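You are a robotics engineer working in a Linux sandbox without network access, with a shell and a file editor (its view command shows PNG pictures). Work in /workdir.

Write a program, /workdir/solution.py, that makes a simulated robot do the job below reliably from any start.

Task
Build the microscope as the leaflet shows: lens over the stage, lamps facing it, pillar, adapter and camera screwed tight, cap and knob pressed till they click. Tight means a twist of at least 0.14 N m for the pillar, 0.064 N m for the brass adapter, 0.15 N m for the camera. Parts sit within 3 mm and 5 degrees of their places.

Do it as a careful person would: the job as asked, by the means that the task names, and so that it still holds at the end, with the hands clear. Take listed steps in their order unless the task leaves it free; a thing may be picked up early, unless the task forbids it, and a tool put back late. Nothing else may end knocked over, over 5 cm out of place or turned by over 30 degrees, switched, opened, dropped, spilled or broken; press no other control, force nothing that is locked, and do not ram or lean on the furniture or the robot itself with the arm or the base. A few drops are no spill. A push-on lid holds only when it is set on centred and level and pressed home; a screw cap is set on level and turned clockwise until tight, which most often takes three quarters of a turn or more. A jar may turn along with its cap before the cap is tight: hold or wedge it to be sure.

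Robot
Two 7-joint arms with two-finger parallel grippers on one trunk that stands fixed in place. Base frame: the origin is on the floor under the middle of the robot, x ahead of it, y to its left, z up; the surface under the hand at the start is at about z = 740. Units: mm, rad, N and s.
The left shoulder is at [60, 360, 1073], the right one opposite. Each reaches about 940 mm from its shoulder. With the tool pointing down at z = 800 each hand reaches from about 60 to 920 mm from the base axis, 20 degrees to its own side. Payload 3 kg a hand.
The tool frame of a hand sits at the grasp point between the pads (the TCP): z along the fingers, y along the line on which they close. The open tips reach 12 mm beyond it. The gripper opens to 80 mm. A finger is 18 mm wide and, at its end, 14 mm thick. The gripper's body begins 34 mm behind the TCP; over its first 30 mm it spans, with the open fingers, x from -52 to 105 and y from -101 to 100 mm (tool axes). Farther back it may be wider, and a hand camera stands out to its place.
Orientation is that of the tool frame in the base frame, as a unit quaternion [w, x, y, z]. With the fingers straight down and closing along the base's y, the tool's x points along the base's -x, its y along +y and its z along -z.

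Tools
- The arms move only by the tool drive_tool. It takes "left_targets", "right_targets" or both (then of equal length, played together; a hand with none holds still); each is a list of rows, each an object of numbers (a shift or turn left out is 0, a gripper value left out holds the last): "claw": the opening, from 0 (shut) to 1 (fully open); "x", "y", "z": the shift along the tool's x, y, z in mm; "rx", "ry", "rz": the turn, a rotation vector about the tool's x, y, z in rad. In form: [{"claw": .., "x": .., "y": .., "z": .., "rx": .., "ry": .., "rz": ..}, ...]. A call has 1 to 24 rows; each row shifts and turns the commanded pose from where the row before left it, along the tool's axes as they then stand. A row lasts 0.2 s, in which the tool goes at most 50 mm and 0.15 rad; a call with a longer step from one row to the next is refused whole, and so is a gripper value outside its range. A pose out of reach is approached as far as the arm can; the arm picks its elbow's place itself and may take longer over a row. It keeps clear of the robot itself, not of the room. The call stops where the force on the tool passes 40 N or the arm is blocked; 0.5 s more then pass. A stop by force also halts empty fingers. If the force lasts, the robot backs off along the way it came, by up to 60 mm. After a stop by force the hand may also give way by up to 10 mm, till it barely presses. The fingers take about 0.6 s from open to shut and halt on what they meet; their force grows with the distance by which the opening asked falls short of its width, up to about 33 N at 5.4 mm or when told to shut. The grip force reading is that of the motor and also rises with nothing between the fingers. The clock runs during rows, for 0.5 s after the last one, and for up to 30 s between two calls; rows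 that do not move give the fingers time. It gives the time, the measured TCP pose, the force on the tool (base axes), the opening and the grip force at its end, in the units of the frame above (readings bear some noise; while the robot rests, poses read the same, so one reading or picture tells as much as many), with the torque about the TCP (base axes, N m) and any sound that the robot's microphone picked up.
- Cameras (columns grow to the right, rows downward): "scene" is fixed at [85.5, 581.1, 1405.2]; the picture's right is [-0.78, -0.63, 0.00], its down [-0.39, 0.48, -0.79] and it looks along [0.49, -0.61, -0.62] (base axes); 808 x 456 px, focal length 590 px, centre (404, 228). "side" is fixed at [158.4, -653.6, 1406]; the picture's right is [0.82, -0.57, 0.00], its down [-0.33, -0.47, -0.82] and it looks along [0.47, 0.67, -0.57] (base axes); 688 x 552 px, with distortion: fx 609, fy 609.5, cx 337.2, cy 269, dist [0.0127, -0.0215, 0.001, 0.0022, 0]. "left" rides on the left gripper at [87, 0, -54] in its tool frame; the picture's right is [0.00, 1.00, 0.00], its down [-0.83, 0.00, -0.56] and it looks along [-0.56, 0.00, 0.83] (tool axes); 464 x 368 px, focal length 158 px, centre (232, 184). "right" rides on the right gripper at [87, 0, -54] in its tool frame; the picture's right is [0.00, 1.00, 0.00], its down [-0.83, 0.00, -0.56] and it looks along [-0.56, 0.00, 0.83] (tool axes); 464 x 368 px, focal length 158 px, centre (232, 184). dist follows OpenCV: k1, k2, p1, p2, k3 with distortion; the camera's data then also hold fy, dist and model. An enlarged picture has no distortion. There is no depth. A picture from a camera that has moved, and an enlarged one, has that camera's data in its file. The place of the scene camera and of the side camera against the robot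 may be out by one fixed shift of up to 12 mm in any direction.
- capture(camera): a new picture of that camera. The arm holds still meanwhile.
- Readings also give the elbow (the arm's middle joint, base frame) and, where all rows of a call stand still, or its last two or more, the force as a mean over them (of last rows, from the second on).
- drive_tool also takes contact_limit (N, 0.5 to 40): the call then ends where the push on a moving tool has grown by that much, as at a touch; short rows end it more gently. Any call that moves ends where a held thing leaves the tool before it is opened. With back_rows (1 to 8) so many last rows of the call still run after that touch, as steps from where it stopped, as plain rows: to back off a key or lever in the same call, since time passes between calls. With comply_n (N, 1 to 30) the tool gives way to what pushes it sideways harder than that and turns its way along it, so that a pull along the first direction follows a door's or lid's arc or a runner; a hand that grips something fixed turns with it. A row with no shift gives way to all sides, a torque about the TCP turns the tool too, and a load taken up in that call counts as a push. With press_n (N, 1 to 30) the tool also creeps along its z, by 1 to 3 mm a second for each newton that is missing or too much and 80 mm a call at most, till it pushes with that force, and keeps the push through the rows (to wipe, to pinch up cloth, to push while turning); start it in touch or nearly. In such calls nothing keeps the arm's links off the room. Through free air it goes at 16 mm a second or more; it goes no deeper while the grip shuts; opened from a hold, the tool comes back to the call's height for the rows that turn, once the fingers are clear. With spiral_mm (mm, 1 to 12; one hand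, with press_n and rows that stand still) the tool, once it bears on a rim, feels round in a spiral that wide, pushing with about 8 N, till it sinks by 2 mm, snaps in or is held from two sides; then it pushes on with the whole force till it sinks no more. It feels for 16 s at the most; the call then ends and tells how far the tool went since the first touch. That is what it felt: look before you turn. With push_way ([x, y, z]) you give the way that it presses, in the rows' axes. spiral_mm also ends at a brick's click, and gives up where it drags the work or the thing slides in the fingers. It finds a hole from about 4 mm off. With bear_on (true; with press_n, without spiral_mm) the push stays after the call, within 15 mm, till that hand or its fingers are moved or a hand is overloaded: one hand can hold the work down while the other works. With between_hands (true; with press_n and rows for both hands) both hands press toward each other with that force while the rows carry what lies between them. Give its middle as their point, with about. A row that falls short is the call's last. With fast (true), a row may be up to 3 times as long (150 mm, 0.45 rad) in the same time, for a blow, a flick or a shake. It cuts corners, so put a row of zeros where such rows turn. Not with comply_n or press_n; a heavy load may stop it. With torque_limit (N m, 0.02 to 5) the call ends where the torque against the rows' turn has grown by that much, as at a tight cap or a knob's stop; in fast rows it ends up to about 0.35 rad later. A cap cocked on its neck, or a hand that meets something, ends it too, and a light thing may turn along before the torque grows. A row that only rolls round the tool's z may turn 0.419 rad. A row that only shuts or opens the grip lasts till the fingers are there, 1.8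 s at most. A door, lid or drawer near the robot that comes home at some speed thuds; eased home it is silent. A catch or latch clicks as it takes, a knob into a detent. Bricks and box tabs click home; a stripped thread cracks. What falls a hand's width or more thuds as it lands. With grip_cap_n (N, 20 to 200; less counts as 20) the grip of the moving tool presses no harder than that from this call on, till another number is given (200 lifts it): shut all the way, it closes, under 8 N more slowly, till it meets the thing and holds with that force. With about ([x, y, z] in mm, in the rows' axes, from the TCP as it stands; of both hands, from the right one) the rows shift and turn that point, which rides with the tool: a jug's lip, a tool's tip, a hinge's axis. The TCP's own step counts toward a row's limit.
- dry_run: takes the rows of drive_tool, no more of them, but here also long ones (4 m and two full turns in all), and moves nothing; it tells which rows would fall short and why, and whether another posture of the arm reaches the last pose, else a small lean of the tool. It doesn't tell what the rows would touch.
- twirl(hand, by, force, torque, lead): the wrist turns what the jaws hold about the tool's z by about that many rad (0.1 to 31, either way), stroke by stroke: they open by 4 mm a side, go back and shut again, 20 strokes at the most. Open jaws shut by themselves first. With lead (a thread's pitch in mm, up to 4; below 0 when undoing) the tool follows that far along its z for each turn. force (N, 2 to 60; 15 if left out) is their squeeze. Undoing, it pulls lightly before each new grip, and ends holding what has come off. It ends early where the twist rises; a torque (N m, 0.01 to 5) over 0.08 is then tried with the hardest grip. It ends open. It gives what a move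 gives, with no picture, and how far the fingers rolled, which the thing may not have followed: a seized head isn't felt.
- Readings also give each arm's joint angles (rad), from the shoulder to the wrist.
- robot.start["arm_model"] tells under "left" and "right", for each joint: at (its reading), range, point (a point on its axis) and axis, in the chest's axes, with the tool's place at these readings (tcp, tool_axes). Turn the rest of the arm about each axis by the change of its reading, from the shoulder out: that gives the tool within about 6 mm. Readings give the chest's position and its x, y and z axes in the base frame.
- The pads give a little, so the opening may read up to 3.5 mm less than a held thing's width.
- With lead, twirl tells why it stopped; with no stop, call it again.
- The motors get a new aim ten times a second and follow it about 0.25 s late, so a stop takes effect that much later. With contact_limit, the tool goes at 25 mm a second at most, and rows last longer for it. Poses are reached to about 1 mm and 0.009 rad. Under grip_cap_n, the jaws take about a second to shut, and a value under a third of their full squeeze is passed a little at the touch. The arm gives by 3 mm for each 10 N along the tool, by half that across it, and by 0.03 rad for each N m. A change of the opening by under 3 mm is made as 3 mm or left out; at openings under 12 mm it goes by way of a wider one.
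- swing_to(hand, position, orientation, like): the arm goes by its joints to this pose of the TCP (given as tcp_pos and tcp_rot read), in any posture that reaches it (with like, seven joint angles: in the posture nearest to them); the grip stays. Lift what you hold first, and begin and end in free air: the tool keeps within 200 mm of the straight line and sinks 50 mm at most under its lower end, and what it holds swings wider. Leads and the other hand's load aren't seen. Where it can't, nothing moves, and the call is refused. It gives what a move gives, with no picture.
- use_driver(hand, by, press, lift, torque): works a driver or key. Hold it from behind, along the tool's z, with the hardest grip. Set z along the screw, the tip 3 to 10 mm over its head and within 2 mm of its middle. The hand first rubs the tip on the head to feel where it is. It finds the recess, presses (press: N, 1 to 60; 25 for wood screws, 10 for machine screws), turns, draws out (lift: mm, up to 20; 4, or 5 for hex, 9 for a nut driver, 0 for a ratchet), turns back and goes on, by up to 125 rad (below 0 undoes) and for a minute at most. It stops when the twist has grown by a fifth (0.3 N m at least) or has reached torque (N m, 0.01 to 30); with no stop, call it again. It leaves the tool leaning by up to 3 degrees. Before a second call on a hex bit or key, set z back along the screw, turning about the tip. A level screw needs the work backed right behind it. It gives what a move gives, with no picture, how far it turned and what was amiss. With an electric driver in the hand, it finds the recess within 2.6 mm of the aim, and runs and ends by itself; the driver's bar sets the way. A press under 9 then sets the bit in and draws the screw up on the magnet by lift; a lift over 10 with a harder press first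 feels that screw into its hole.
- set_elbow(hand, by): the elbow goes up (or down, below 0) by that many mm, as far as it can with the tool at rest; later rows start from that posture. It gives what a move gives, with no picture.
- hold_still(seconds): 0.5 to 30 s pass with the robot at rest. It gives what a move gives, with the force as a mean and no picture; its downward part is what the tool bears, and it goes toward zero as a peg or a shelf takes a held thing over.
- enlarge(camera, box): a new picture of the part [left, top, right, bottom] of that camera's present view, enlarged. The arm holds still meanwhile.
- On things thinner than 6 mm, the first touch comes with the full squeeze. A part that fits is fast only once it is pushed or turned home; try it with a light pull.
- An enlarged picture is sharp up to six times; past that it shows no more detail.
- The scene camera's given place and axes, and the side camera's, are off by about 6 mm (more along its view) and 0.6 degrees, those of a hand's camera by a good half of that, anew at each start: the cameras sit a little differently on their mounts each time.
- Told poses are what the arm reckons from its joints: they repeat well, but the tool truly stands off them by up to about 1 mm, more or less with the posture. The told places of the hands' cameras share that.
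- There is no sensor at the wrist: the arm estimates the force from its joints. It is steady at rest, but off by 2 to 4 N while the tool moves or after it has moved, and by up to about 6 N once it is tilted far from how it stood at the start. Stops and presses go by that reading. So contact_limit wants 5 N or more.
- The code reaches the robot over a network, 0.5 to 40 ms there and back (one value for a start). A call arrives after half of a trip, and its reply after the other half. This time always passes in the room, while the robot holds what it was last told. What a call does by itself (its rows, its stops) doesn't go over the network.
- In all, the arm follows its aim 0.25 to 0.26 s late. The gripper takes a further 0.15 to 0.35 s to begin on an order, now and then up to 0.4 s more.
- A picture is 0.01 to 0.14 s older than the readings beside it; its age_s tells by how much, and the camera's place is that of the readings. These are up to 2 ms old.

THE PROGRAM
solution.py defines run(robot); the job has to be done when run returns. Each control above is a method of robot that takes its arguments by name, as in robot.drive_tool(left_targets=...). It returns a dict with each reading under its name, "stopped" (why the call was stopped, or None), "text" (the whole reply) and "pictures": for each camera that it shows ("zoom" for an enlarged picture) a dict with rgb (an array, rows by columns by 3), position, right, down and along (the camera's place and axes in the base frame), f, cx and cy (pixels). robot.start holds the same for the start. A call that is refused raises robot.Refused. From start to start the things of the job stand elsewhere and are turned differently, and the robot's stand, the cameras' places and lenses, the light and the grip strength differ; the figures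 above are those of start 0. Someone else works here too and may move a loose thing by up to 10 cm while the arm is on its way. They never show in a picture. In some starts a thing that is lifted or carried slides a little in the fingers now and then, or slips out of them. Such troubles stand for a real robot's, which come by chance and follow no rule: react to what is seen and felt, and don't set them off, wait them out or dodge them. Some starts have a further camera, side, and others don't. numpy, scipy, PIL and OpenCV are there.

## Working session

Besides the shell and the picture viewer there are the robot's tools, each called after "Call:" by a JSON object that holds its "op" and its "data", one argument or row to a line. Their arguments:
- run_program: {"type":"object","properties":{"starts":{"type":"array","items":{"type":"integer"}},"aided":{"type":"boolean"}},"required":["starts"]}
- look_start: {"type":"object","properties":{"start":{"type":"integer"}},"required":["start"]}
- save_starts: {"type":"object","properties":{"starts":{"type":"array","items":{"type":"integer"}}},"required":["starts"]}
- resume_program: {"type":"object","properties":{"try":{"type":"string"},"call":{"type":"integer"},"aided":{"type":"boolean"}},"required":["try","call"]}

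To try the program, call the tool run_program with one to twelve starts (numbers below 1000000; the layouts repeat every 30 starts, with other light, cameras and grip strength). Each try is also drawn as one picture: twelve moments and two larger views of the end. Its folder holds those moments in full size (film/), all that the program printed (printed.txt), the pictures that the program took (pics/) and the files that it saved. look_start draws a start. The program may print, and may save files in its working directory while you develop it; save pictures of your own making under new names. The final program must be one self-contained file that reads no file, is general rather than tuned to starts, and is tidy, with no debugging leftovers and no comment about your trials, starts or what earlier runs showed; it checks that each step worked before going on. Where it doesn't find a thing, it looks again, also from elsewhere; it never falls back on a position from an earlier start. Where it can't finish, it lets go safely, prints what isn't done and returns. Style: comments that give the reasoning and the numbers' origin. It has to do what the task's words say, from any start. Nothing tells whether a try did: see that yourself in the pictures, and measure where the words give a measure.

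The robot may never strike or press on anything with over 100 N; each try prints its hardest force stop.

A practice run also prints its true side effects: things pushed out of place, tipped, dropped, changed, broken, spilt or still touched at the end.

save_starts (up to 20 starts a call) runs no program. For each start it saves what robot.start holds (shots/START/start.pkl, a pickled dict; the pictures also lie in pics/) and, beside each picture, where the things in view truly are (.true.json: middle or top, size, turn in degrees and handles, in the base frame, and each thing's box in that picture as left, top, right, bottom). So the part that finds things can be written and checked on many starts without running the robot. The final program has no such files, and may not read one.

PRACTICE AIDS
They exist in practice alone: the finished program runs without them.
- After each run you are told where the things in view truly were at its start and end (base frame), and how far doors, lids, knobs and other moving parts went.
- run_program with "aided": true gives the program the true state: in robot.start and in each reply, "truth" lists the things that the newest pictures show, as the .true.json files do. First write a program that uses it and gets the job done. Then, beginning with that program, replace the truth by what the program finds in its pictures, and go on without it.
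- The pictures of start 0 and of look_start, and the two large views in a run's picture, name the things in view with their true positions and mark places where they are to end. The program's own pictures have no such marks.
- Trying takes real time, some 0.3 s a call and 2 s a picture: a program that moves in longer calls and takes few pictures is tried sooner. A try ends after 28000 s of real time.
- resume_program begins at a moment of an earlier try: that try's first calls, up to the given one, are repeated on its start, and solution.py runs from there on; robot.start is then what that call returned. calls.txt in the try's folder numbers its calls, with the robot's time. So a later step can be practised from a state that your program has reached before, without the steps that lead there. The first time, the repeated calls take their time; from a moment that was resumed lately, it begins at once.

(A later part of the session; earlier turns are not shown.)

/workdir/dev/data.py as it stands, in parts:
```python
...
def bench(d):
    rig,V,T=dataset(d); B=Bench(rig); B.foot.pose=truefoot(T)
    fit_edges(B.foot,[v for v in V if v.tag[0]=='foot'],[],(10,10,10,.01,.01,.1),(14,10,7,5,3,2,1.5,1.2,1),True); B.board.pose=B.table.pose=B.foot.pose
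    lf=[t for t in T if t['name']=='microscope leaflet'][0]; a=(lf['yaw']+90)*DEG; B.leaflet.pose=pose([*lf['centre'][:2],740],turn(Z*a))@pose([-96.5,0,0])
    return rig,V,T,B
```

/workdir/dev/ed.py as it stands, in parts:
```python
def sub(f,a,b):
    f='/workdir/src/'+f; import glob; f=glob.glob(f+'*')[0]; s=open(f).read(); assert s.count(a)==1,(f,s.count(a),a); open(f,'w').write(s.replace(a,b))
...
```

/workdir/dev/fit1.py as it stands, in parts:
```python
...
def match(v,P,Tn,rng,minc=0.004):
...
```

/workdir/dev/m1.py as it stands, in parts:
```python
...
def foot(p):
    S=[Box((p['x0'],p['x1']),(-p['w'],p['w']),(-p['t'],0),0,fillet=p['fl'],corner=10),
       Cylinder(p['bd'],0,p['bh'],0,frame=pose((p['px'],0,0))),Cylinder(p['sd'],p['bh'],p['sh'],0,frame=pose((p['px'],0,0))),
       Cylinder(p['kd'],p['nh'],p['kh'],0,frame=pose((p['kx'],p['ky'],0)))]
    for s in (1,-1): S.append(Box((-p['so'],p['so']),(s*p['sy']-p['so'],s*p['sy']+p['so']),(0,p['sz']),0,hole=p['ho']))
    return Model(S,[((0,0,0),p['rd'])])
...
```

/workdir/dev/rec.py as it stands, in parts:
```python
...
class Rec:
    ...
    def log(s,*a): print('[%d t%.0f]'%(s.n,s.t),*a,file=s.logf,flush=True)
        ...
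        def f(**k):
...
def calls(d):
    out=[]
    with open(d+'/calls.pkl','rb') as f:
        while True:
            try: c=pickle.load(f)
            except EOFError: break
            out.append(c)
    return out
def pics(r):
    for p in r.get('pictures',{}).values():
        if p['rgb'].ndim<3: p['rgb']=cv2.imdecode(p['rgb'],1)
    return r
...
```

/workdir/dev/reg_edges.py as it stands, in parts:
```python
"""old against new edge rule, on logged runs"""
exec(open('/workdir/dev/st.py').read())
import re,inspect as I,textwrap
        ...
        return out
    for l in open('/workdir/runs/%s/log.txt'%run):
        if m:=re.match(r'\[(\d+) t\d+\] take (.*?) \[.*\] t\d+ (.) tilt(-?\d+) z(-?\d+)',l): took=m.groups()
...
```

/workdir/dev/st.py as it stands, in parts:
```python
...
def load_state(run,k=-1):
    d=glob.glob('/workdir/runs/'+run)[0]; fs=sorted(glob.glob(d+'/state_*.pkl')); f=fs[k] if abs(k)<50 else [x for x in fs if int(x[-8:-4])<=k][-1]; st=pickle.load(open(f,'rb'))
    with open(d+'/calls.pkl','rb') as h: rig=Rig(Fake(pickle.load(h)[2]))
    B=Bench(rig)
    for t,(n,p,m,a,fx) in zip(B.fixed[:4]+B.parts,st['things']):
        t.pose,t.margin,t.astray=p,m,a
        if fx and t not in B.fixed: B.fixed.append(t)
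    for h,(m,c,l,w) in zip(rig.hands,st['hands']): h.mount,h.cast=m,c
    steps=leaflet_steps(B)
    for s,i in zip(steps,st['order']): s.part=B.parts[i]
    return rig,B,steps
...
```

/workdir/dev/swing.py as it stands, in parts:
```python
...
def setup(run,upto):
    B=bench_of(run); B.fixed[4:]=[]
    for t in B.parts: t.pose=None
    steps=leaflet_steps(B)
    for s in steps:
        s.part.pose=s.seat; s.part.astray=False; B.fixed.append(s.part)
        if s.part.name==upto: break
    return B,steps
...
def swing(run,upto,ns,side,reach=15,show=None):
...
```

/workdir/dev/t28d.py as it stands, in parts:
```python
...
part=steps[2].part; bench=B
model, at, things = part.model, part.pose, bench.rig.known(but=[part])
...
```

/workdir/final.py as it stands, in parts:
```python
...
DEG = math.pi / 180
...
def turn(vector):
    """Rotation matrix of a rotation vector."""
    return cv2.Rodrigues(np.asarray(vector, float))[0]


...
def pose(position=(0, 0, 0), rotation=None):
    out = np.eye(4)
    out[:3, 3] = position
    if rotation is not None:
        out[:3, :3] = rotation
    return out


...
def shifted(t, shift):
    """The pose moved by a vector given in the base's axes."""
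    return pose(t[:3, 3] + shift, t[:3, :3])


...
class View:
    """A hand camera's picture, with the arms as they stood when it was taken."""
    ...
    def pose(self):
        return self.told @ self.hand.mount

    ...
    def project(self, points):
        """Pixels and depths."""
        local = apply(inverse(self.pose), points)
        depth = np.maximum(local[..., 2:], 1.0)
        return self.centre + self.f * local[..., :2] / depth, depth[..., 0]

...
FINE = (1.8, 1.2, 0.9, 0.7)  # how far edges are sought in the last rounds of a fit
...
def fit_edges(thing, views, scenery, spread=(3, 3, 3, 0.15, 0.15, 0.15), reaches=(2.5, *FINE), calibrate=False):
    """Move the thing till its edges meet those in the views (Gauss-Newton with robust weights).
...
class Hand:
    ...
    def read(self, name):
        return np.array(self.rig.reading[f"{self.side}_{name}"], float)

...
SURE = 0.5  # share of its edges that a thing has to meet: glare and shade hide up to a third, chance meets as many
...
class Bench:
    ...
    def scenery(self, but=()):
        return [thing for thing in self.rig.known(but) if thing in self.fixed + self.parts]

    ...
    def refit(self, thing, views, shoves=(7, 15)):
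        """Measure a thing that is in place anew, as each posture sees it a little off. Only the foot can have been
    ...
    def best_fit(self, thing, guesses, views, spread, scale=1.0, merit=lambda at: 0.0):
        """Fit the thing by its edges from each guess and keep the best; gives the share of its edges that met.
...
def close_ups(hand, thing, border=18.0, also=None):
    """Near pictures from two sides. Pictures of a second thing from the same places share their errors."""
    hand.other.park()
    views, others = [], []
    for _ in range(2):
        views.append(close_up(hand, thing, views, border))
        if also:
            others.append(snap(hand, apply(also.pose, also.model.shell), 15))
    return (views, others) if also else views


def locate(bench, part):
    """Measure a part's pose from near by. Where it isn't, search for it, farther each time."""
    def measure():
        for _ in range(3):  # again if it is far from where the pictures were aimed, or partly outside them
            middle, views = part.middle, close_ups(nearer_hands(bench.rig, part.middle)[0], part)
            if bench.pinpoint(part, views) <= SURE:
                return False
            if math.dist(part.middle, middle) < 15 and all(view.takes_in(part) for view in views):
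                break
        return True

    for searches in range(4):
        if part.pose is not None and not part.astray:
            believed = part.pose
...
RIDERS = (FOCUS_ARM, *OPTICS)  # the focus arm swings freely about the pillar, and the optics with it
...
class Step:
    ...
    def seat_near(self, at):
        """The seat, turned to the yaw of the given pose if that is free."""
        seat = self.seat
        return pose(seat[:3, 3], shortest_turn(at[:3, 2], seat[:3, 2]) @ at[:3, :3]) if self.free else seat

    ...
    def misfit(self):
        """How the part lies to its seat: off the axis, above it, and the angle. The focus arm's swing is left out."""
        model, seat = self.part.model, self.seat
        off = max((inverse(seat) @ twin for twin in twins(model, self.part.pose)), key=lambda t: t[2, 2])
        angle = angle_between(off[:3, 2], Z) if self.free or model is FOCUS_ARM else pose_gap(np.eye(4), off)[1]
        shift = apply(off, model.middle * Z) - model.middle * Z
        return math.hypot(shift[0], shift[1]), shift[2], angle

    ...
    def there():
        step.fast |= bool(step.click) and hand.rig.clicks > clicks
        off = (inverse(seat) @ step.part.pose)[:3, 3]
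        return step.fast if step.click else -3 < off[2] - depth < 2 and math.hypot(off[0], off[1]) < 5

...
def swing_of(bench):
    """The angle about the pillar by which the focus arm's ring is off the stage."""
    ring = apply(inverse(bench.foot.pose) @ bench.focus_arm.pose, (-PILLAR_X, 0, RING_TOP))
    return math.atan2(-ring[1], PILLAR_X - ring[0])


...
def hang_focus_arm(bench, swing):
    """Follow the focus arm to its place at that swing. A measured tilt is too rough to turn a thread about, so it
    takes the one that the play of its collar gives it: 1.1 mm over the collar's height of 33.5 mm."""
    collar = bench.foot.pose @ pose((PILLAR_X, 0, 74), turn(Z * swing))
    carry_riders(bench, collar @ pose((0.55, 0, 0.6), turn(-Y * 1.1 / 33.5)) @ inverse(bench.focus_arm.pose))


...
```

View /tmp/four.png

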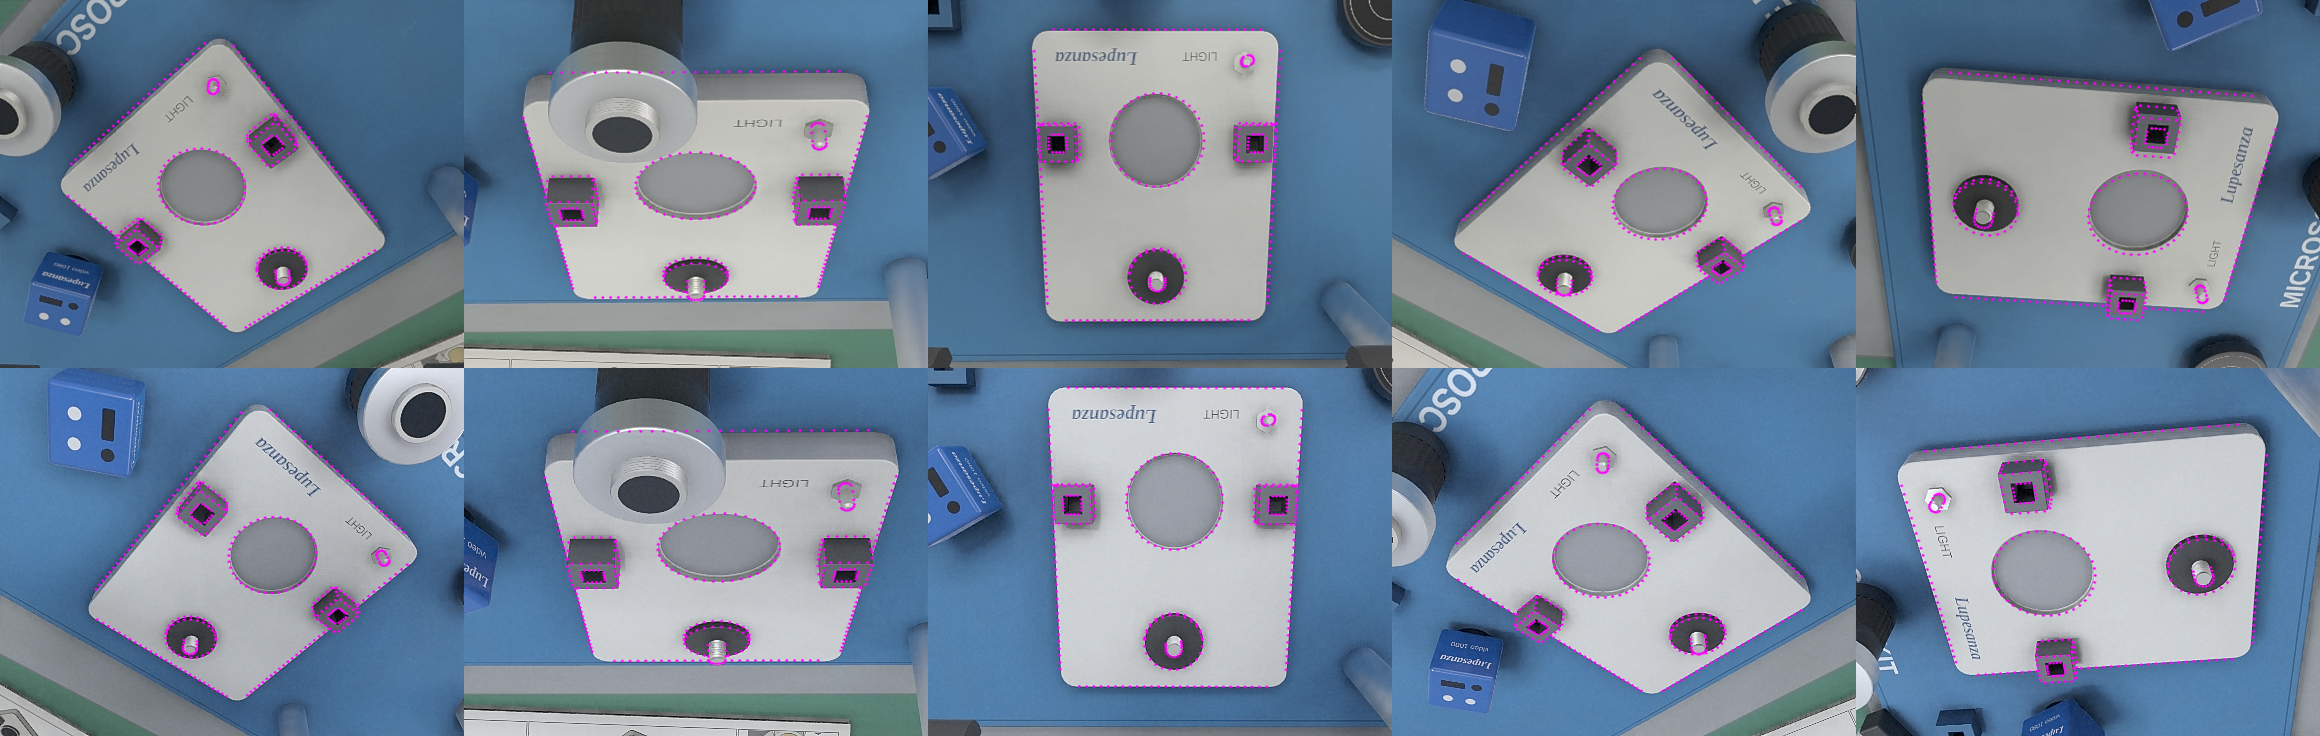

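```bash
cd /workdir && grep -h "Trouble" runs/05[2-9]_*/printed.txt runs/06*/printed.txt | sort | uniq -c | sort -rn | head -20; grep -l "does not show in its place\|not on the pillar as" runs/0[4-6]*/printed.txt; ls -d runs/05[0-9]* runs/06* | tr '\n' ' '; ls shots | tr '\n' ' '; grep -n "refit\|close_ups(" src/*.py; ls runs/*/log.txt | tail -40 | tr '\n' ' '
```

```text
     64 Trouble: the lens is not over the stage.
     11 Trouble: the focus arm is not on the pillar as it should be.
      8 Trouble: the pillar does not go in.
      6 Trouble: the lens slipped out of the right hand.
      4 Trouble: the knob is not where it was.
      3 Trouble: there is no way to put the pillar in its place.
      3 Trouble: the right hand ran into something.
      2 Trouble: there is no way to put the knob in its place.
      2 Trouble: the lamp does not show in its place.
      2 Trouble: the knob slipped out of the left hand.
      2 Trouble: the knob has slid in the fingers.
      2 Trouble: the focus arm is not where it was.
      2 Trouble: the cap slipped out of the right hand.
      2 Trouble: the camera is not where it was.
      2 Trouble: the adapter slipped out of the right hand.
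      1 Trouble: there is no way to take the lamp.
      1 Trouble: there is no way to put the focus arm in its place.
      1 Trouble: there is no room to turn the pillar.
      1 Trouble: the sleeve slipped out of the left hand.
      1 Trouble: the pillar slipped out of the left hand.
runs/040_start143/printed.txt
runs/040_start145/printed.txt
runs/057_start313/printed.txt
runs/066_start402/printed.txt
runs/050_start256 runs/051_start256 runs/052_start175 runs/052_start253 runs/052_start256 runs/052_start257 runs/052_start260 runs/052_start266 runs/052_start270 runs/052_start91 runs/053_start256 runs/054_start257 runs/055_start257 runs/056_start600 runs/056_start602 runs/056_start603 runs/056_start605 runs/056_start607 runs/056_start611 runs/056_start618 runs/056_start620 runs/056_start622 runs/056_start624 runs/056_start626 runs/056_start628 runs/057_start301 runs/057_start304 runs/057_start306 runs/057_start308 runs/057_start309 runs/057_start310 runs/057_start312 runs/057_start313 runs/057_start314 runs/057_start315 runs/057_start316 runs/057_start317 runs/058_start319 runs/058_start321 runs/058_start323 runs/058_start324 runs/058_start325 runs/058_start326 runs/058_start327 runs/058_start328 runs/058_start329 runs/058_start330 runs/058_start333 runs/058_start337 runs/059_start329 runs/060_start329 runs/061_start329 runs/062_start341 runs/062_start343 runs/062_start346 runs/062_start348 runs/062_start350 runs/062_start352 runs/062_start354 runs/062_start356 runs/062_start359 runs/062_start360 runs/062_start365 runs/062_start367 runs/064_start602 runs/065_start602 runs/066_start391 runs/066_start392 runs/066_start393 runs/066_start394 runs/066_start395 runs/066_start396 runs/066_start397 runs/066_start398 runs/066_start399 runs/066_start400 runs/066_start401 runs/066_start402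 0 1 10 11 12 13 14 140 148 15 16 17 18 19 2 20 21 22 23 24 25 26 27 28 29 3 348 354 367 4 402 5 6 7 8 9 src/h_bench.py:48:    def refit(self, thing, views, shoves=(7, 15)):
src/i_scout.py:84:def close_ups(hand, thing, border=18.0, also=None):
src/i_scout.py:99:            middle, views = part.middle, close_ups(nearer_hands(bench.rig, part.middle)[0], part)
src/n_insert.py:12:    bench.refit(mate, [snap(hand, apply(step.seat, circle(8) * 15 + step.entry * Z), 35)])
src/o_run.py:41:        views, foot_views = close_ups(hand, arm, border, also=bench.foot)
src/o_run.py:42:        bench.refit(bench.foot, foot_views)
src/o_run.py:56:    bench.refit(bench.foot, close_ups(hand, bench.foot, 40), shoves=(7, 15, 24, 34, 45))
src/o_run.py:82:    views, mate_views = close_ups(hand, part, also=step.mate)
src/o_run.py:83:    bench.refit(step.mate, mate_views)
runs/048_start255/log.txt runs/048_start256/log.txt runs/048_start257/log.txt runs/048_start259/log.txt runs/048_start260/log.txt runs/048_start263/log.txt runs/048_start266/log.txt runs/048_start270/log.txt runs/048_start300/log.txt runs/049_start256/log.txt runs/050_start256/log.txt runs/051_start256/log.txt runs/052_start175/log.txt runs/052_start253/log.txt runs/052_start256/log.txt runs/052_start257/log.txt runs/052_start260/log.txt runs/052_start266/log.txt runs/052_start270/log.txt runs/052_start91/log.txt runs/053_start256/log.txt runs/054_start257/log.txt runs/055_start257/log.txt runs/056_start600/log.txt runs/056_start602/log.txt runs/056_start603/log.txt runs/056_start605/log.txt runs/056_start607/log.txt runs/056_start611/log.txt runs/056_start618/log.txt runs/056_start620/log.txt runs/056_start622/log.txt runs/056_start624/log.txt runs/056_start626/log.txt runs/056_start628/log.txt runs/059_start329/log.txt runs/060_start329/log.txt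 runs/061_start329/log.txt runs/064_start602/log.txt runs/065_start602/log.txt 
```

```bash
cd /workdir && cat src/n_insert.py | head -130; sed -n 1,40p src/a_geom.py
```

```text
# ----------------------------------------------------------------------------
# Putting a part in, pressing it and screwing it tight
# ----------------------------------------------------------------------------

HOVER = 14.0  # how far over its mate a part is held while both are measured
SHORT = 20 * DEG  # a stroke that ends sooner has met the twist at once


def seat_in_sight(bench, hand, step):
    """The seat as the hand's camera shows it. One view of a small part serves for this moment only."""
    mate, known = step.mate, step.mate.pose
    bench.refit(mate, [snap(hand, apply(step.seat, circle(8) * 15 + step.entry * Z), 35)])
    seat = step.seat_near(step.part.pose)
    if mate is not bench.foot:
        mate.pose = known
    return seat


def insert(bench, hand, step):
    """Line the held part up over its mate by sight, and lower it by feel."""
    part, over = step.part, pose((step.entry + HOVER) * Z)
    for _ in range(5):
        dock = carry(hand, step.places(hand.dock.grip))
        if check_hold(bench, hand):
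            continue
        depth = step.thread.length if step.thread else (inverse(step.seat) @ dock.at)[2, 3]
        hand.move(step.seat_near(dock.at) @ over @ inverse(hand.hold))
        if step.thread:  # begin with a long stroke, so that the thread has caught before the fingers open
            hand.follow(arc(hand, part.pose, stroke_ends(hand, dock.at)[1]))
        for _ in range(3):
            if slid := check_hold(bench, hand):
                break
            seat = seat_in_sight(bench, hand, step)
            error, _ = pose_gap(part.pose, seat @ over)
            hand.move(seat @ over @ inverse(hand.hold))
            if error < 3:
                break
        if not slid and lower(hand, step, seat, depth):
            return
        hand.back_off()
    raise Trouble(f"the {part.name} does not go in")


def lower(hand, step, seat, depth):
    """Lower the part till it is that high over its seat, or till it clicks. Where it bears on a rim, feel for the
    hole. Gives whether it got there."""
    axis, clicks = seat[:3, 2], hand.rig.clicks

    def there():
        step.fast |= bool(step.click) and hand.rig.clicks > clicks
        off = (inverse(seat) @ step.part.pose)[:3, 3]
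        return step.fast if step.click else -3 < off[2] - depth < 2 and math.hypot(off[0], off[1]) < 5

    for force in (step.click or TOUCH) + np.array([0, 5, 0]):
        # Aim a little too deep, so that the touch ends the move, unless the fingers would meet something there.
        drop = (inverse(seat) @ hand.aim @ hand.hold)[2, 3] - depth + (0 if step.part.model in SLIDES else 2.5)
        hand.move(shifted(hand.aim, -axis * drop), step=4, contact_limit=TOUCH)
        if there():
            break
        if not hand.drive([{}] * 3, hand.pose, press_n=float(force), spiral_mm=4,
                          push_way=(-axis @ hand.aim[:3, :3]).tolist()):
            # With no stop the robot goes on aiming as deep as it pressed.
            hand.move(shifted(hand.aim, axis * GIVE * force), linger=2)
            hand.aim = hand.pose
        if there():
            break
    return there()


def arc(hand, frame, angle, advance=0.0):
    """The tool's path as it turns about a frame's z (anticlockwise) and sinks along it."""
    count = max(1, math.ceil(abs(angle) / ROW_TURN))
    return [frame @ pose(-Z * advance * share, turn(Z * angle * share)) @ inverse(frame) @ hand.aim
            for share in np.arange(1, count + 1) / count]


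def turning_opening(hand):
    """The camera's corners need the full opening to pass between the fingers."""
    return hand.dock.grip.width + 10 if hand.held.model.round else FULL_OPENING


def stroke_ends(hand, at):
    """How far the hand is to turn about the part's axis, clockwise (below 0) and back. On the focus arm the pads
    have to open and shut more across the arm than along it, or they would send it swinging."""
    things, grip, model, ends = hand.rig.known(but=[hand.held]), hand.dock.grip, hand.held.model, []
    low, high = hand.arm.low[6] + 0.1, hand.arm.high[6] - 0.1  # of the wrist's roll
    facing = wrap(heading((at @ grip.tool)[:3, 1]) - math.pi / 2, math.pi) if model in RIDERS else 0
    for way in (-1, 1):
        span = (45 if model in RIDERS else 90) * DEG - way * facing
        angles, q = way * np.linspace(0, max(span, 0), 10), hand.posture
        tools = [at @ pose(rotation=turn(Z * angle)) @ grip.tool for angle in angles]
        room = np.minimum(*[hand.room(tools, things, width) for width in (turning_opening(hand), grip.width)])
        ends.append(0.0)
        for angle, tool, gap in zip(angles, tools, room):
            q = hand.arm.follow(q, [tool]) if gap > 3 else None
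            if q is None or hand.arm_room(q, things)[0] < 5 or not low < q[0, 6] < high:
                break
            q, ends[-1] = q[0], angle
    return ends


def screw(bench, hand, step):
    """Turn the part on in light strokes till the thread's turns are done, and then tight in short, firm ones.

    The torque is only estimated from the joints, so a stroke may stop without cause or miss the twist, and the signs
    are counted. Three early stops show the thread's end as well as the number of turns does, and two more, from firm
    strokes, that it has seated. After a stop the robot turns back a little, which eases the thread again; so the
    last strokes have no limit but the slip of the pads, or of the lens in its ring."""
    part, thread = step.part, step.thread
    frame = pose(part.pose[:3, 3], step.seat_near(part.pose)[:3, :3])
    axis, whole = frame[:3, 2], thread.turns * 2 * math.pi
    low, high = stroke_ends(hand, frame)
    if high - low < 2 * SHORT:
        raise Trouble(f"there is no room to turn the {part.name}")
    held, yaw, most = inverse(frame) @ hand.pose, 0.0, max(step.turned, whole) + whole
    signs, owed, force = 0, thread.finish, thread.push
    while owed > 0:
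        if step.turned > most:
            raise Trouble(f"the {part.name} does not come tight")
        if yaw - low < SHORT:
            frame, yaw = grip_anew(bench, hand, frame, yaw, low, high)
            held = hand.dock.grip.tool
        signs = max(signs, 3 * (step.turned > whole + 0.5))
        firm, last = signs >= 3, signs >= 5
        stroke = min(yaw - low, owed + 3 * DEG if last else 2 * SHORT if firm else math.pi)
        try:
            if firm:
                push(hand, axis, force)
            else:
                hand.move(shifted(hand.aim, -axis * GIVE * 5))
import collections
import contextlib
import functools
import heapq
import itertools
import math
import re

import cv2
import numpy as np
from scipy.spatial.transform import Rotation

# ----------------------------------------------------------------------------
# Geometry. Poses are 4 x 4 matrices; lengths are mm, angles rad unless named.
# ----------------------------------------------------------------------------

X, Y, Z = np.eye(3)
DEG = math.pi / 180


def unit(v):
    v = np.asarray(v, float)
    return v / np.maximum(np.linalg.norm(v, axis=-1, keepdims=True), 1e-12)


def turn(vector):
    """Rotation matrix of a rotation vector."""
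    return cv2.Rodrigues(np.asarray(vector, float))[0]


def turn_vector(matrix):
    return Rotation.from_matrix(matrix).as_rotvec()


def pose(position=(0, 0, 0), rotation=None):
    out = np.eye(4)
    out[:3, 3] = position
    if rotation is not None:
        out[:3, :3] = rotation
    return out
```

```bash
cd /workdir && grep -n "inspect\|measure_swing\|off its seat" runs/056_start600/log.txt | head -50; ls runs/056_start600 | head -60 | tr '\n' ' '; sed -n 1,200p dev/wrap.py | head -90; cat dev/load.py; sed -n 40,79p src/a_geom.py
```

```text
13:[135 t181] The disc is 0.8 mm aside, 1.4 mm above and 0.7 degrees off its seat.
37:[235 t318] The lamp is 0.6 mm aside, 1.4 mm above and 1.3 degrees off its seat.
49:[278 t373] The lamp is 0.5 mm aside, 0.3 mm above and 0.8 degrees off its seat.
63:[323 t439] The knob is 1.3 mm aside, 1.1 mm above and 0.8 degrees off its seat.
98:[577 t811] The pillar is 0.3 mm aside, -0.1 mm above and 0.2 degrees off its seat.
111:[622 t875] The sleeve is 0.3 mm aside, -0.2 mm above and 0.2 degrees off its seat.
126:[675 t944] The focus arm is 0.2 mm aside, 1.3 mm above and 2.0 degrees off its seat.
140:[729 t1025] The focus arm is 0.2 mm aside, 0.5 mm above and 1.8 degrees off its seat.
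153:[772 t1080] The cap is 0.1 mm aside, -0.7 mm above and 0.5 degrees off its seat.
169:[825 t1148] The lens is 0.6 mm aside, -0.1 mm above and 0.4 degrees off its seat.
223:[1107 t1518] The adapter is 0.3 mm aside, 0.3 mm above and 0.8 degrees off its seat.
277:[1399 t1904] The camera is 0.5 mm aside, -0.8 mm above and 0.7 degrees off its seat.
292:[1449 t1970] The camera is 0.7 mm aside, -1.0 mm above and 2.9 degrees off its seat.
308:[1504 t2044] The camera is 0.3 mm aside, -0.7 mm above and 0.9 degrees off its seat.
311:[1516 t2059] The lamp is 0.2 mm aside, 0.9 mm above and 0.9 degrees off its seat.
314:[1528 t2073] The lamp is 0.4 mm aside, -0.0 mm above and 0.9 degrees off its seat.
319:[1544 t2091] The camera is 0.3 mm aside, -0.6 mm above and 0.7 degrees off its seat.
calls.pkl calls.txt film film.png log.txt pics printed.txt solution.py state_0095.pkl state_0135.pkl state_0235.pkl state_0278.pkl state_0357.pkl state_0577.pkl state_0622.pkl state_0675.pkl state_0729.pkl state_0772.pkl state_0825.pkl state_1107.pkl state_1430.pkl state_1449.pkl state_1504.pkl state_1516.pkl state_1528.pkl truth.txt """development wrapper: logs and records a run of the program in src"""
import sys; sys.path.insert(0,'/workdir/dev')
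exec(open('/workdir/dev/load.py').read())
from rec import Rec
import traceback
_run=run; G=globals(); S={}
def desc(k): t=k.at@k.grip.tool; return '%s tilt%d z%.0f lean%.0f yaw%.0f o%.0f c%.1f'%(k.hand.side[0],k.grip.tilt,k.grip.tool[2,3],np.degrees(angle_between(t[:3,2],-Z)),np.degrees(heading(t[:3,1]))-90,k.opening-k.grip.width,k.cost)
def show(a):
    if isinstance(a,Dock): return desc(a)
    if isinstance(a,Step): a=a.part
    if isinstance(a,Thing): return a.name+(' None' if a.pose is None else ' %s t%.0f'%(a.middle.round(1),np.degrees(angle_between(a.pose[:3,2],Z))))
    if isinstance(a,Hand): return a.side[0]
    if isinstance(a,(bool,int,float,np.bool_,np.floating)): return '%.2f'%a
    return ''
def traced(name,after=False):
    f=G[name]
    def g(*a,**k):
        if not after: S['R'].log(name,*filter(None,map(show,a)))
        r=f(*a,**k)
        if after: S['R'].log(name,*filter(None,map(show,a)),'->',show(r))
        return r
    G[name]=g
for n in 'take put_down hand_over insert screw regrip search_bench search_around lay_aside centre_lens drag make_room survey'.split():
    if n in G: traced(n)
for n in 'locate lower'.split(): traced(n,True)
def delta(a,b,m):
    return '%s %s'%((apply(b,m.middle)-apply(a,m.middle)).round(1),np.degrees(turn_vector(b[:3,:3]@a[:3,:3].T)).round(1))
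def moved(name,pick):
    f=G[name]
    def g(*a,**k):
        t=pick(a); p=t.pose; r=f(*a,**k); S['R'].log('   ~',name,t.name,delta(p,t.pose,t.model),'%.2f'%S.get('share',0)); return r
    G[name]=g
_fit=fit_edges
def fit_edges(*a,**k):
    r=_fit(*a,**k); S['share']=r[0]; return r
_ms=measure_swing
def measure_swing(B,h):
    _ms(B,h); S['R'].log('   ~ swing %.1f mm'%(swing_of(B)*90))
_bf=Bench.best_fit
def best_fit(*a,**k):
    S['share']=r=_bf(*a,**k); return r
Bench.best_fit=best_fit
_push=push
def push(hand,axis,force):
    _push(hand,axis,force); S['R'].log('   push',hand.read('mean force').round(),hand.pose[:3,3].round(1))
moved('glance',lambda a:a[2]); moved('sight_rider',lambda a:a[2]); moved('check_hold',lambda a:a[1].held)
_refit=Bench.refit
def refit(B,t,v,**k):
    p=t.pose; _refit(B,t,v,**k); S['R'].log('   ~ refit',t.name,delta(p,t.pose,t.model),'%.2f'%S.get('share',0))
Bench.refit=refit
_order=Hand._order
def order(s,control,aim,**k):
    try: return _order(s,control,aim,**k)
    finally:
        st=s.rig.reading.get('stopped'); heard=re.search(r'heard:[^\n|]*',s.rig.reading.get('text',''))
        if st or heard or 'press_n' in k: S['R'].log('   !',s.side[0],s.pose[:3,3].round(1),'F',s.read('wrist_force').round(),'w%.1f'%s.width,(st or '')[:70],heard.group(0) if heard else '')
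Hand._order=order
def true_rel(tag,hand=None):
    R=S['R']
    if not R.start.get('truth'): return
    y={}
    for cam in ['scene']+([hand.side] if hand else ['left','right']):
        t=R.capture(camera=cam)['truth']; t=t['things'] if isinstance(t,dict) else t
        y.update({x['name']:x.get('yaw') for x in t})
    w=lambda a,b:'%.0f'%((y.get(a,np.nan)-y.get(b,np.nan)+180)%360-180)
    R.log('TRUE',tag,'pil',w('pillar','microscope foot'),'ada',w('brass adapter','zoom lens'),'cam',w('camera','brass adapter'),'foot',y.get('microscope foot'))
_screw=screw
def screw(B,h,step):
    true_rel('before '+step.part.name,h); _screw(B,h,step); true_rel('after  '+step.part.name,h)
_again=tighten_again
def tighten_again(B,step):
    S['R'].log('===== again'); true_rel('before again'); _again(B,step); true_rel('after  again')
_build=build_in
def build_in(bench,step,attempt):
    S['bench']=bench
    pickle.dump(state(bench),open('state_%04d.pkl'%S['R'].n,'wb')); S['R'].log('=====',step.part.name,'cpu%.0f'%(time.process_time()-S['R'].cpu)); _build(bench,step,attempt)
def state(B):
    return dict(things=[(t.name,t.pose,t.margin,t.astray,t in B.fixed) for t in B.fixed[:4]+B.parts],hands=[(h.mount,h.cast,h.lens,{k:v for k,v in h.wide.items()}) for h in B.rig.hands],arm=B.rig.reading['arm_model'],order=[B.parts.index(s.part) for s in S['steps']],fast=[(s.fast,s.turned) for s in S['steps']])
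def restore(B,st):
    for t,(n,p,m,a,f) in zip(B.fixed[:4]+B.parts,st['things']):
        t.pose,t.margin,t.astray=p,m,a
        if f and t not in B.fixed: B.fixed.append(t)
    for h,(m,c,l,w) in zip(B.rig.hands,st['hands']): h.mount,h.cast,h.lens,h.wide=m,c,l,w
_steps=leaflet_steps
def leaflet_steps(B):
    S['steps']=_steps(B); return list(S['steps'])
def run(robot):
    R=S['R']=Rec(robot); G['print']=R.log
    try: _run(R)
    except Exception: R.log(traceback.format_exc())
import glob,sys,time,pickle
for _f in sorted(glob.glob('/workdir/src/*.py')): exec(compile(open(_f).read(),_f,'exec'))
np.set_printoptions(precision=2,suppress=True,linewidth=200)
    return out


def inverse(t):
    return pose(-t[:3, :3].T @ t[:3, 3], t[:3, :3].T)


def apply(t, points):
    return np.asarray(points, float) @ t[:3, :3].T + t[:3, 3]


def shifted(t, shift):
    """The pose moved by a vector given in the base's axes."""
    return pose(t[:3, 3] + shift, t[:3, :3])


def angle_between(a, b):
    return math.acos(float(np.clip(unit(a) @ unit(b), -1, 1)))


def shortest_turn(a, b):
    """The least rotation that takes direction a to direction b."""
    axis = np.cross(a, b)
    if np.linalg.norm(axis) < 1e-9:
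        axis = np.cross(a, X if abs(unit(a)[0]) < 0.9 else Y)
    return turn(unit(axis) * angle_between(a, b))


def wrap(angle, period=2 * math.pi):
    return (angle + period / 2) % period - period / 2


def heading(v):
    return math.atan2(v[1], v[0])


def pose_gap(a, b):
    """Distance and angle between two poses."""
    return (float(np.linalg.norm(a[:3, 3] - b[:3, 3])),
            float(np.linalg.norm(turn_vector(a[:3, :3].T @ b[:3, :3]))))
```

```bash
cd /workdir && cat dev/ed.py && cat > /tmp/e1.py <<'EOF'
exec(open('/workdir/dev/ed.py').read())
sub('i_','''    return (views, others) if also else views

''','''    return (views, others) if also else views


def close_ups_on(bench, hand, thing, mate, border=18.0):
    """Near pictures of a thing on its mate, which is measured anew. An arm's error may differ by 3 mm between two
    stands, more than a joint fit can bridge; so each picture is shifted by what the mate seems off from there."""
    views, mate_views = close_ups(hand, thing, border, also=mate)
    bench.refit(mate, mate_views)
    at = mate.pose
    for view, mate_view in zip(views, mate_views):
        if fit_edges(mate, [mate_view], bench.scenery(), np.repeat([1.5, 1e-4], 3), (4, 3, *FINE))[0] > SURE:
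            view.told = shifted(view.told, at[:3, 3] - mate.pose[:3, 3])
        mate.pose = at
    return views

''')
sub('o_','''        views, foot_views = close_ups(hand, arm, border, also=bench.foot)
        bench.refit(bench.foot, foot_views)
        before = arm.pose
''','''        views = close_ups_on(bench, hand, arm, bench.foot, border)
        before = arm.pose
''')
sub('o_','''    views, mate_views = close_ups(hand, part, also=step.mate)
    bench.refit(step.mate, mate_views)
''','''    views = close_ups_on(bench, hand, part, step.mate)
''')
EOF
python3 /tmp/e1.py; diff -r src src_066 -x __pycache__
cat > dev/reg_line.py <<'EOF'
"""with and without lining up the views by the mate, on logged runs"""
exec(open('/workdir/dev/st.py').read())
import re,copy
def old(bench,hand,thing,mate,border=18.0):
    views,mv=close_ups(hand,thing,border,also=mate); bench.refit(mate,mv); return views
new=close_ups_on
for run in sys.argv[1:]:
    C=[c for c in calls('/workdir/runs/'+run)[1:] if 'refused' not in c[2]]
    have={int(f[-8:-4]) for f in glob.glob('/workdir/runs/%s/state_*.pkl'%run)}
    for l in open('/workdir/runs/%s/log.txt'%run):
        if not(m:=re.match(r'\[(\d+) t\d+\] The (.*?) is .* off its seat',l)) or int(m.group(1)) not in have: continue
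        n=int(m.group(1)); idx=[i for i,c in enumerate(C[:n]) if c[0]=='enlarge'][-8:]; out={}
        for tag,f in(('old',old),('new',new)):
            rig,B,steps=load_state(run,n); rig.random=np.random.default_rng(0); vs=[]
            for i,(name,a,r) in enumerate(C[:n]):
                rig.reading.update(r)
                if i in idx: vs.append(View(list(pics(r)['pictures'].values())[0],rig.hands[a['camera']=='right']))
            cand=[s for s in steps if s.part.name==m.group(2) and s.part.pose is not None]
            step=min(cand,key=lambda s:np.abs(vs[-2].project(s.part.middle)[0]-vs[-2].size/2).sum()); part=step.part; model=part.model
            if part in B.fixed: B.fixed.remove(part)
            if model in RIDERS:
                close_ups=lambda *a,**k:(vs[0:4:2],vs[1:4:2]); arm=B.focus_arm
                v=f(B,None,arm,B.foot); before=arm.pose
                share=B.best_fit(arm,[before@pose(rotation=turn(Z*a*DEG)) for a in range(-15,16,3)],v,(1.5,1.5,1,0.015,0.015,0.02))
                sw,arm.pose=swing_of(B),before; hang_focus_arm(B,sw); out.setdefault('S',[]).extend([share,sw*90])
            close_ups=lambda *a,**k:(vs[4::2],vs[5::2]); t0=[v.told[:3,3].copy() for v in vs[4::2]]
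            v=f(B,None,part,step.mate)
            share=B.best_fit(part,[part.pose,step.seat_near(part.pose)],v,np.repeat([2,min(0.05,2/model.radius)],3))
            a,b,c=step.misfit(); out.setdefault('I',[]).extend([share,a,b,c/DEG])
        out['I'].append(max(math.dist(x.told[:3,3],t) for x,t in zip(v,t0)))
        for k,r in out.items(): print(k,part.name.replace(' ','_'),run,n,*['%.2f'%x for x in r],flush=True)
EOF
(timeout 280 python3 dev/reg_line.py 056_start600 056_start602 056_start603 056_start605 056_start607 056_start611 > /tmp/l1.txt 2>&1 &
timeout 280 python3 dev/reg_line.py 056_start618 056_start620 056_start622 056_start624 056_start626 056_start628 > /tmp/l2.txt 2>&1; wait); sleep 2; wc -l /tmp/l1.txt /tmp/l2.txt; head -30 /tmp/l1.txt
```

```text
def sub(f,a,b):
    f='/workdir/src/'+f; import glob; f=glob.glob(f+'*')[0]; s=open(f).read(); assert s.count(a)==1,(f,s.count(a),a); open(f,'w').write(s.replace(a,b))
def cut(f,a,b,new):
    "replace from a up to (not including) b; b None = end"
    import glob; f=glob.glob('/workdir/src/'+f+'*')[0]; s=open(f).read(); assert s.count(a)==1,(f,s.count(a),a); i=s.index(a); j=len(s) if b is None else s.index(b,i+1); open(f,'w').write(s[:i]+new+s[j:])
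diff -r -x __pycache__ src/i_scout.py src_066/i_scout.py
95,107d94
< def close_ups_on(bench, hand, thing, mate, border=18.0):
<     """Near pictures of a thing on its mate, which is measured anew. An arm's error may differ by 3 mm between two
<     stands, more than a joint fit can bridge; so each picture is shifted by what the mate seems off from there."""
<     views, mate_views = close_ups(hand, thing, border, also=mate)
<     bench.refit(mate, mate_views)
<     at = mate.pose
<     for view, mate_view in zip(views, mate_views):
<         if fit_edges(mate, [mate_view], bench.scenery(), np.repeat([1.5, 1e-4], 3), (4, 3, *FINE))[0] > SURE:
<             view.told = shifted(view.told, at[:3, 3] - mate.pose[:3, 3])
<         mate.pose = at
<     return views
< 
< 
diff -r -x __pycache__ src/o_run.py src_066/o_run.py
41c41,42
<         views = close_ups_on(bench, hand, arm, bench.foot, border)
---
>         views, foot_views = close_ups(hand, arm, border, also=bench.foot)
>         bench.refit(bench.foot, foot_views)
81c82,83
<     views = close_ups_on(bench, hand, part, step.mate)
---
>     views, mate_views = close_ups(hand, part, also=step.mate)
>     bench.refit(step.mate, mate_views)
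  122 /tmp/l1.txt
  116 /tmp/l2.txt
  238 total
I disc 056_start600 135 0.95 0.78 1.34 0.66 0.98 0.58 0.87 0.26 0.44
I lamp 056_start600 235 0.84 0.66 1.30 1.29 0.83 0.46 0.81 1.09 0.43
I lamp 056_start600 278 0.80 0.50 0.39 1.52 0.80 0.45 0.34 1.76 0.14
I pillar 056_start600 577 0.80 0.28 -0.19 0.16 0.83 0.21 -0.16 0.15 0.39
I sleeve 056_start600 622 0.81 0.34 -0.14 0.18 0.80 0.37 0.06 0.14 0.52
S focus_arm 056_start600 675 0.66 5.95 0.68 5.92
I focus_arm 056_start600 675 0.67 0.38 1.49 2.04 0.68 0.33 1.31 1.97 0.29
S focus_arm 056_start600 729 0.70 0.18 0.69 0.22
I focus_arm 056_start600 729 0.65 0.23 0.64 1.73 0.65 0.29 0.74 1.75 0.20
I cap 056_start600 772 0.98 0.11 -0.68 0.13 0.98 0.11 -0.72 0.15 0.05
S lens 056_start600 825 0.66 0.32 0.66 0.27
I lens 056_start600 825 0.74 0.70 -0.13 0.37 0.73 0.57 0.09 0.39 0.36
S adapter 056_start600 1107 0.68 -1.25 0.68 -1.21
I adapter 056_start600 1107 0.84 0.32 0.43 0.79 0.84 0.33 0.46 0.80 0.13
S camera 056_start600 1449 0.69 -5.84 0.68 -5.87
I camera 056_start600 1449 0.83 0.63 -1.03 2.86 0.82 0.59 -0.98 2.82 0.13
S camera 056_start600 1504 0.66 0.10 0.67 0.20
I camera 056_start600 1504 0.82 0.35 -0.57 0.97 0.82 0.40 -0.39 0.78 0.13
I lamp 056_start600 1516 0.86 0.22 0.74 1.20 0.86 0.21 0.39 1.52 0.43
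I lamp 056_start600 1528 0.83 0.41 0.04 0.88 0.83 0.34 0.12 0.83 0.14
I disc 056_start602 135 0.98 0.49 0.88 0.18 0.98 0.42 0.76 0.12 0.21
I lamp 056_start602 198 0.72 1.38 0.18 3.72 0.72 1.36 0.42 3.73 0.15
I lamp 056_start602 262 0.74 0.21 0.10 1.30 0.74 0.49 0.30 0.25 0.16
I knob 056_start602 340 0.86 0.85 0.76 0.98 0.86 0.74 0.25 1.05 0.59
I pillar 056_start602 559 0.83 0.18 0.04 0.06 0.83 0.03 -0.08 0.06 0.31
I sleeve 056_start602 604 0.79 0.35 -0.31 0.08 0.79 0.33 -0.25 0.07 0.15
S focus_arm 056_start602 654 0.65 7.56 0.66 7.59
I focus_arm 056_start602 654 0.64 0.29 0.43 1.89 0.66 0.21 0.70 1.90 0.46
S focus_arm 056_start602 705 0.70 -1.00 0.71 -1.02
I focus_arm 056_start602 705 0.65 0.23 0.65 1.59 0.66 0.13 0.99 1.63 0.87
```

```bash
cd /workdir && python3 - <<'EOF'
import numpy as np,collections
L=[l.split() for f in ('/tmp/l1.txt','/tmp/l2.txt') for l in open(f) if l[:2] in('I ','S ')]
print(len(L),[l for f in ('/tmp/l1.txt','/tmp/l2.txt') for l in open(f) if l[:2] not in('I ','S ')][:5])
np.set_printoptions(precision=2,suppress=True,linewidth=200)
for name in dict.fromkeys(l[1] for l in L):
    a=np.array([l[4:] for l in L if l[0]=='I' and l[1]==name],float)
    print('%-10s n%2d min share %.2f>%.2f  aside mean %.2f>%.2f max %.2f>%.2f  |above| mean %.2f>%.2f max %.2f>%.2f  angle mean %.2f>%.2f max %.2f>%.2f shift max %.2f'%(name,len(a),a[:,0].min(),a[:,4].min(),a[:,1].mean(),a[:,5].mean(),a[:,1].max(),a[:,5].max(),abs(a[:,2]).mean(),abs(a[:,6]).mean(),abs(a[:,2]).max(),abs(a[:,6]).max(),a[:,3].mean(),a[:,7].mean(),a[:,3].max(),a[:,7].max(),a[:,8].max()))
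a=np.array([l[4:] for l in L if l[0]=='S'],float); print('swing n',len(a),'share min',a[:,0].min(),a[:,2].min(),'mean',a[:,0].mean(),a[:,2].mean(),'diff max',abs(a[:,1]-a[:,3]).max(),'rms',(a[:,1]-a[:,3]).std())
EOF
cat > /tmp/sw2.py <<'EOF'
exec(open('/workdir/dev/swing.py').read().split("if __name__")[0])
run='066_start402'
for upto,ns in [('lens',x) for x in ((982,986),(991,995),(999,1003),(1013,1017),(1029,1033))]+[('focus arm',x) for x in ((790,794),(845,849),(883,887))]:
    B,steps=setup(run,upto); rig=B.rig; arm=B.focus_arm; rig.random=np.random.default_rng(0); keep=B.foot.pose
    vs=[view(run,rig,1,n) for n in ns]; fv=[view(run,rig,1,n+1) for n in ns]; hang_focus_arm(B,0)
    close_ups=lambda *a,**k:(vs,fv)
    v=close_ups_on(B,None,arm,B.foot); before=arm.pose
    share=B.best_fit(arm,[before@pose(rotation=turn(Z*a*DEG)) for a in range(-15,16,3)],v,(1.5,1.5,1,0.015,0.015,0.02))
    print(ns,'share %.2f swing %.2f mm'%(share,swing_of(B)*90),'foot',(B.foot.pose-keep)[:3,3].round(2),flush=True); B.foot.pose=keep
EOF
python3 /tmp/sw2.py; cat runs/066_start402/truth.txt | tail -16
```

```text
238 []
disc       n12 min share 0.87>0.95  aside mean 0.51>0.46 max 0.94>1.01  |above| mean 1.11>0.85 max 2.29>2.03  angle mean 0.66>0.33 max 2.68>2.80 shift max 0.66
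lamp       n46 min share 0.70>0.70  aside mean 0.49>0.47 max 1.91>2.08  |above| mean 0.53>0.38 max 1.30>0.81  angle mean 1.49>1.45 max 4.93>4.97 shift max 0.64
pillar     n12 min share 0.77>0.77  aside mean 0.29>0.16 max 0.58>0.33  |above| mean 0.26>0.31 max 0.55>0.56  angle mean 0.10>0.10 max 0.18>0.17 shift max 0.56
sleeve     n12 min share 0.74>0.74  aside mean 0.35>0.35 max 0.67>0.63  |above| mean 0.14>0.12 max 0.31>0.25  angle mean 0.15>0.14 max 0.39>0.34 shift max 0.82
focus_arm  n17 min share 0.60>0.60  aside mean 0.31>0.30 max 0.63>0.60  |above| mean 0.85>0.92 max 1.49>1.75  angle mean 1.60>1.62 max 2.04>1.97 shift max 1.39
cap        n12 min share 0.94>0.96  aside mean 0.17>0.13 max 0.37>0.24  |above| mean 0.84>0.91 max 1.67>1.70  angle mean 0.54>0.45 max 1.14>0.72 shift max 0.44
lens       n12 min share 0.66>0.67  aside mean 0.47>0.48 max 0.71>0.70  |above| mean 0.17>0.12 max 0.35>0.30  angle mean 0.38>0.37 max 0.58>0.50 shift max 0.66
adapter    n12 min share 0.75>0.78  aside mean 0.21>0.19 max 0.32>0.33  |above| mean 0.34>0.29 max 0.53>0.53  angle mean 0.39>0.39 max 0.79>0.80 shift max 0.66
camera     n29 min share 0.73>0.76  aside mean 0.27>0.28 max 0.63>0.59  |above| mean 1.05>1.03 max 1.71>1.55  angle mean 1.08>1.00 max 2.86>2.82 shift max 0.51
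knob       n 4 min share 0.86>0.86  aside mean 0.79>0.71 max 0.89>0.86  |above| mean 0.77>0.30 max 1.04>0.44  angle mean 0.76>0.82 max 0.98>1.06 shift max 0.85
swing n 70 share min 0.53 0.6 mean 0.6727142857142857 0.6864285714285714 diff max 0.7800000000000002 rms 0.14237697876283462
066_start402 gauge (0.8031655294594998, 335.3) [array([-3.7,  0.6,  6.2]), array([3.5, 0.5, 0.3])]
(982, 986) share 0.70 swing 1.14 mm foot [-2.34  0.17 -0.31]
(991, 995) share 0.62 swing 0.92 mm foot [ 0.87  0.01 -0.13]
(999, 1003) share 0.68 swing 0.95 mm foot [ 0.84  0.12 -0.09]
(1013, 1017) share 0.70 swing 0.84 mm foot [-2.22 -0.17 -0.29]
(1029, 1033) share 0.68 swing 0.93 mm foot [ 0.77  0.09 -0.29]
(790, 794) share 0.66 swing -1.87 mm foot [-1.93  0.25 -0.25]
(845, 849) share 0.65 swing -1.89 mm foot [ 0.81  0.44 -0.22]
(883, 887) share 0.67 swing -1.98 mm foot [-2.03  0.03 -0.43]cat: runs/066_start402/truth.txt: No such file or directory
```

```bash
cd /workdir && grep -n "class Rig" -A32 src/*.py | cut -d- -f3- | head -50; grep -n "class Fake" -A14 dev/rec.py
```

```text
src/f_hand.py:28:class Rig:
    """The robot, its newest readings, and the things in the room."""

    def __init__(self, robot):
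        self.robot, self.reading = robot, dict(robot.start)
        self.random = np.random.default_rng(0)
        self.clicks = 0
        self.things = [Thing("trunk", TRUNK, np.eye(4))]
        self.hands = left, right = Hand(self, "left"), Hand(self, "right")
        left.other, right.other = right, left

    def call(self, control, **arguments):
        try:
            reply = getattr(self.robot, control)(**arguments)
        except self.robot.Refused as reason:
            raise Refusal(f"{control} was refused: {reason}") from None
        self.reading.update(reply)
        self.clicks += bool(re.search(r"heard:.*(snap|click)", reply["text"]))
        for hand in self.hands:
            if hand.held:
                hand.held.pose = hand.pose @ hand.hold
        return reply

    def rest(self, seconds=0.6):
        """The arms settle within about a second of a move's last row."""
        self.call("hold_still", seconds=seconds)

    def known(self, but=()):
        return [thing for thing in self.things if thing.pose is not None and not thing.astray and thing not in but]


def room_left(points, wanted, tools, things):
    """For each tool pose, the least gap between the things and points that ride with the tool."""
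36:class Fake:
37-    class Refused(Exception): pass
38-    def __init__(s,start): s.start=pics(start)
```

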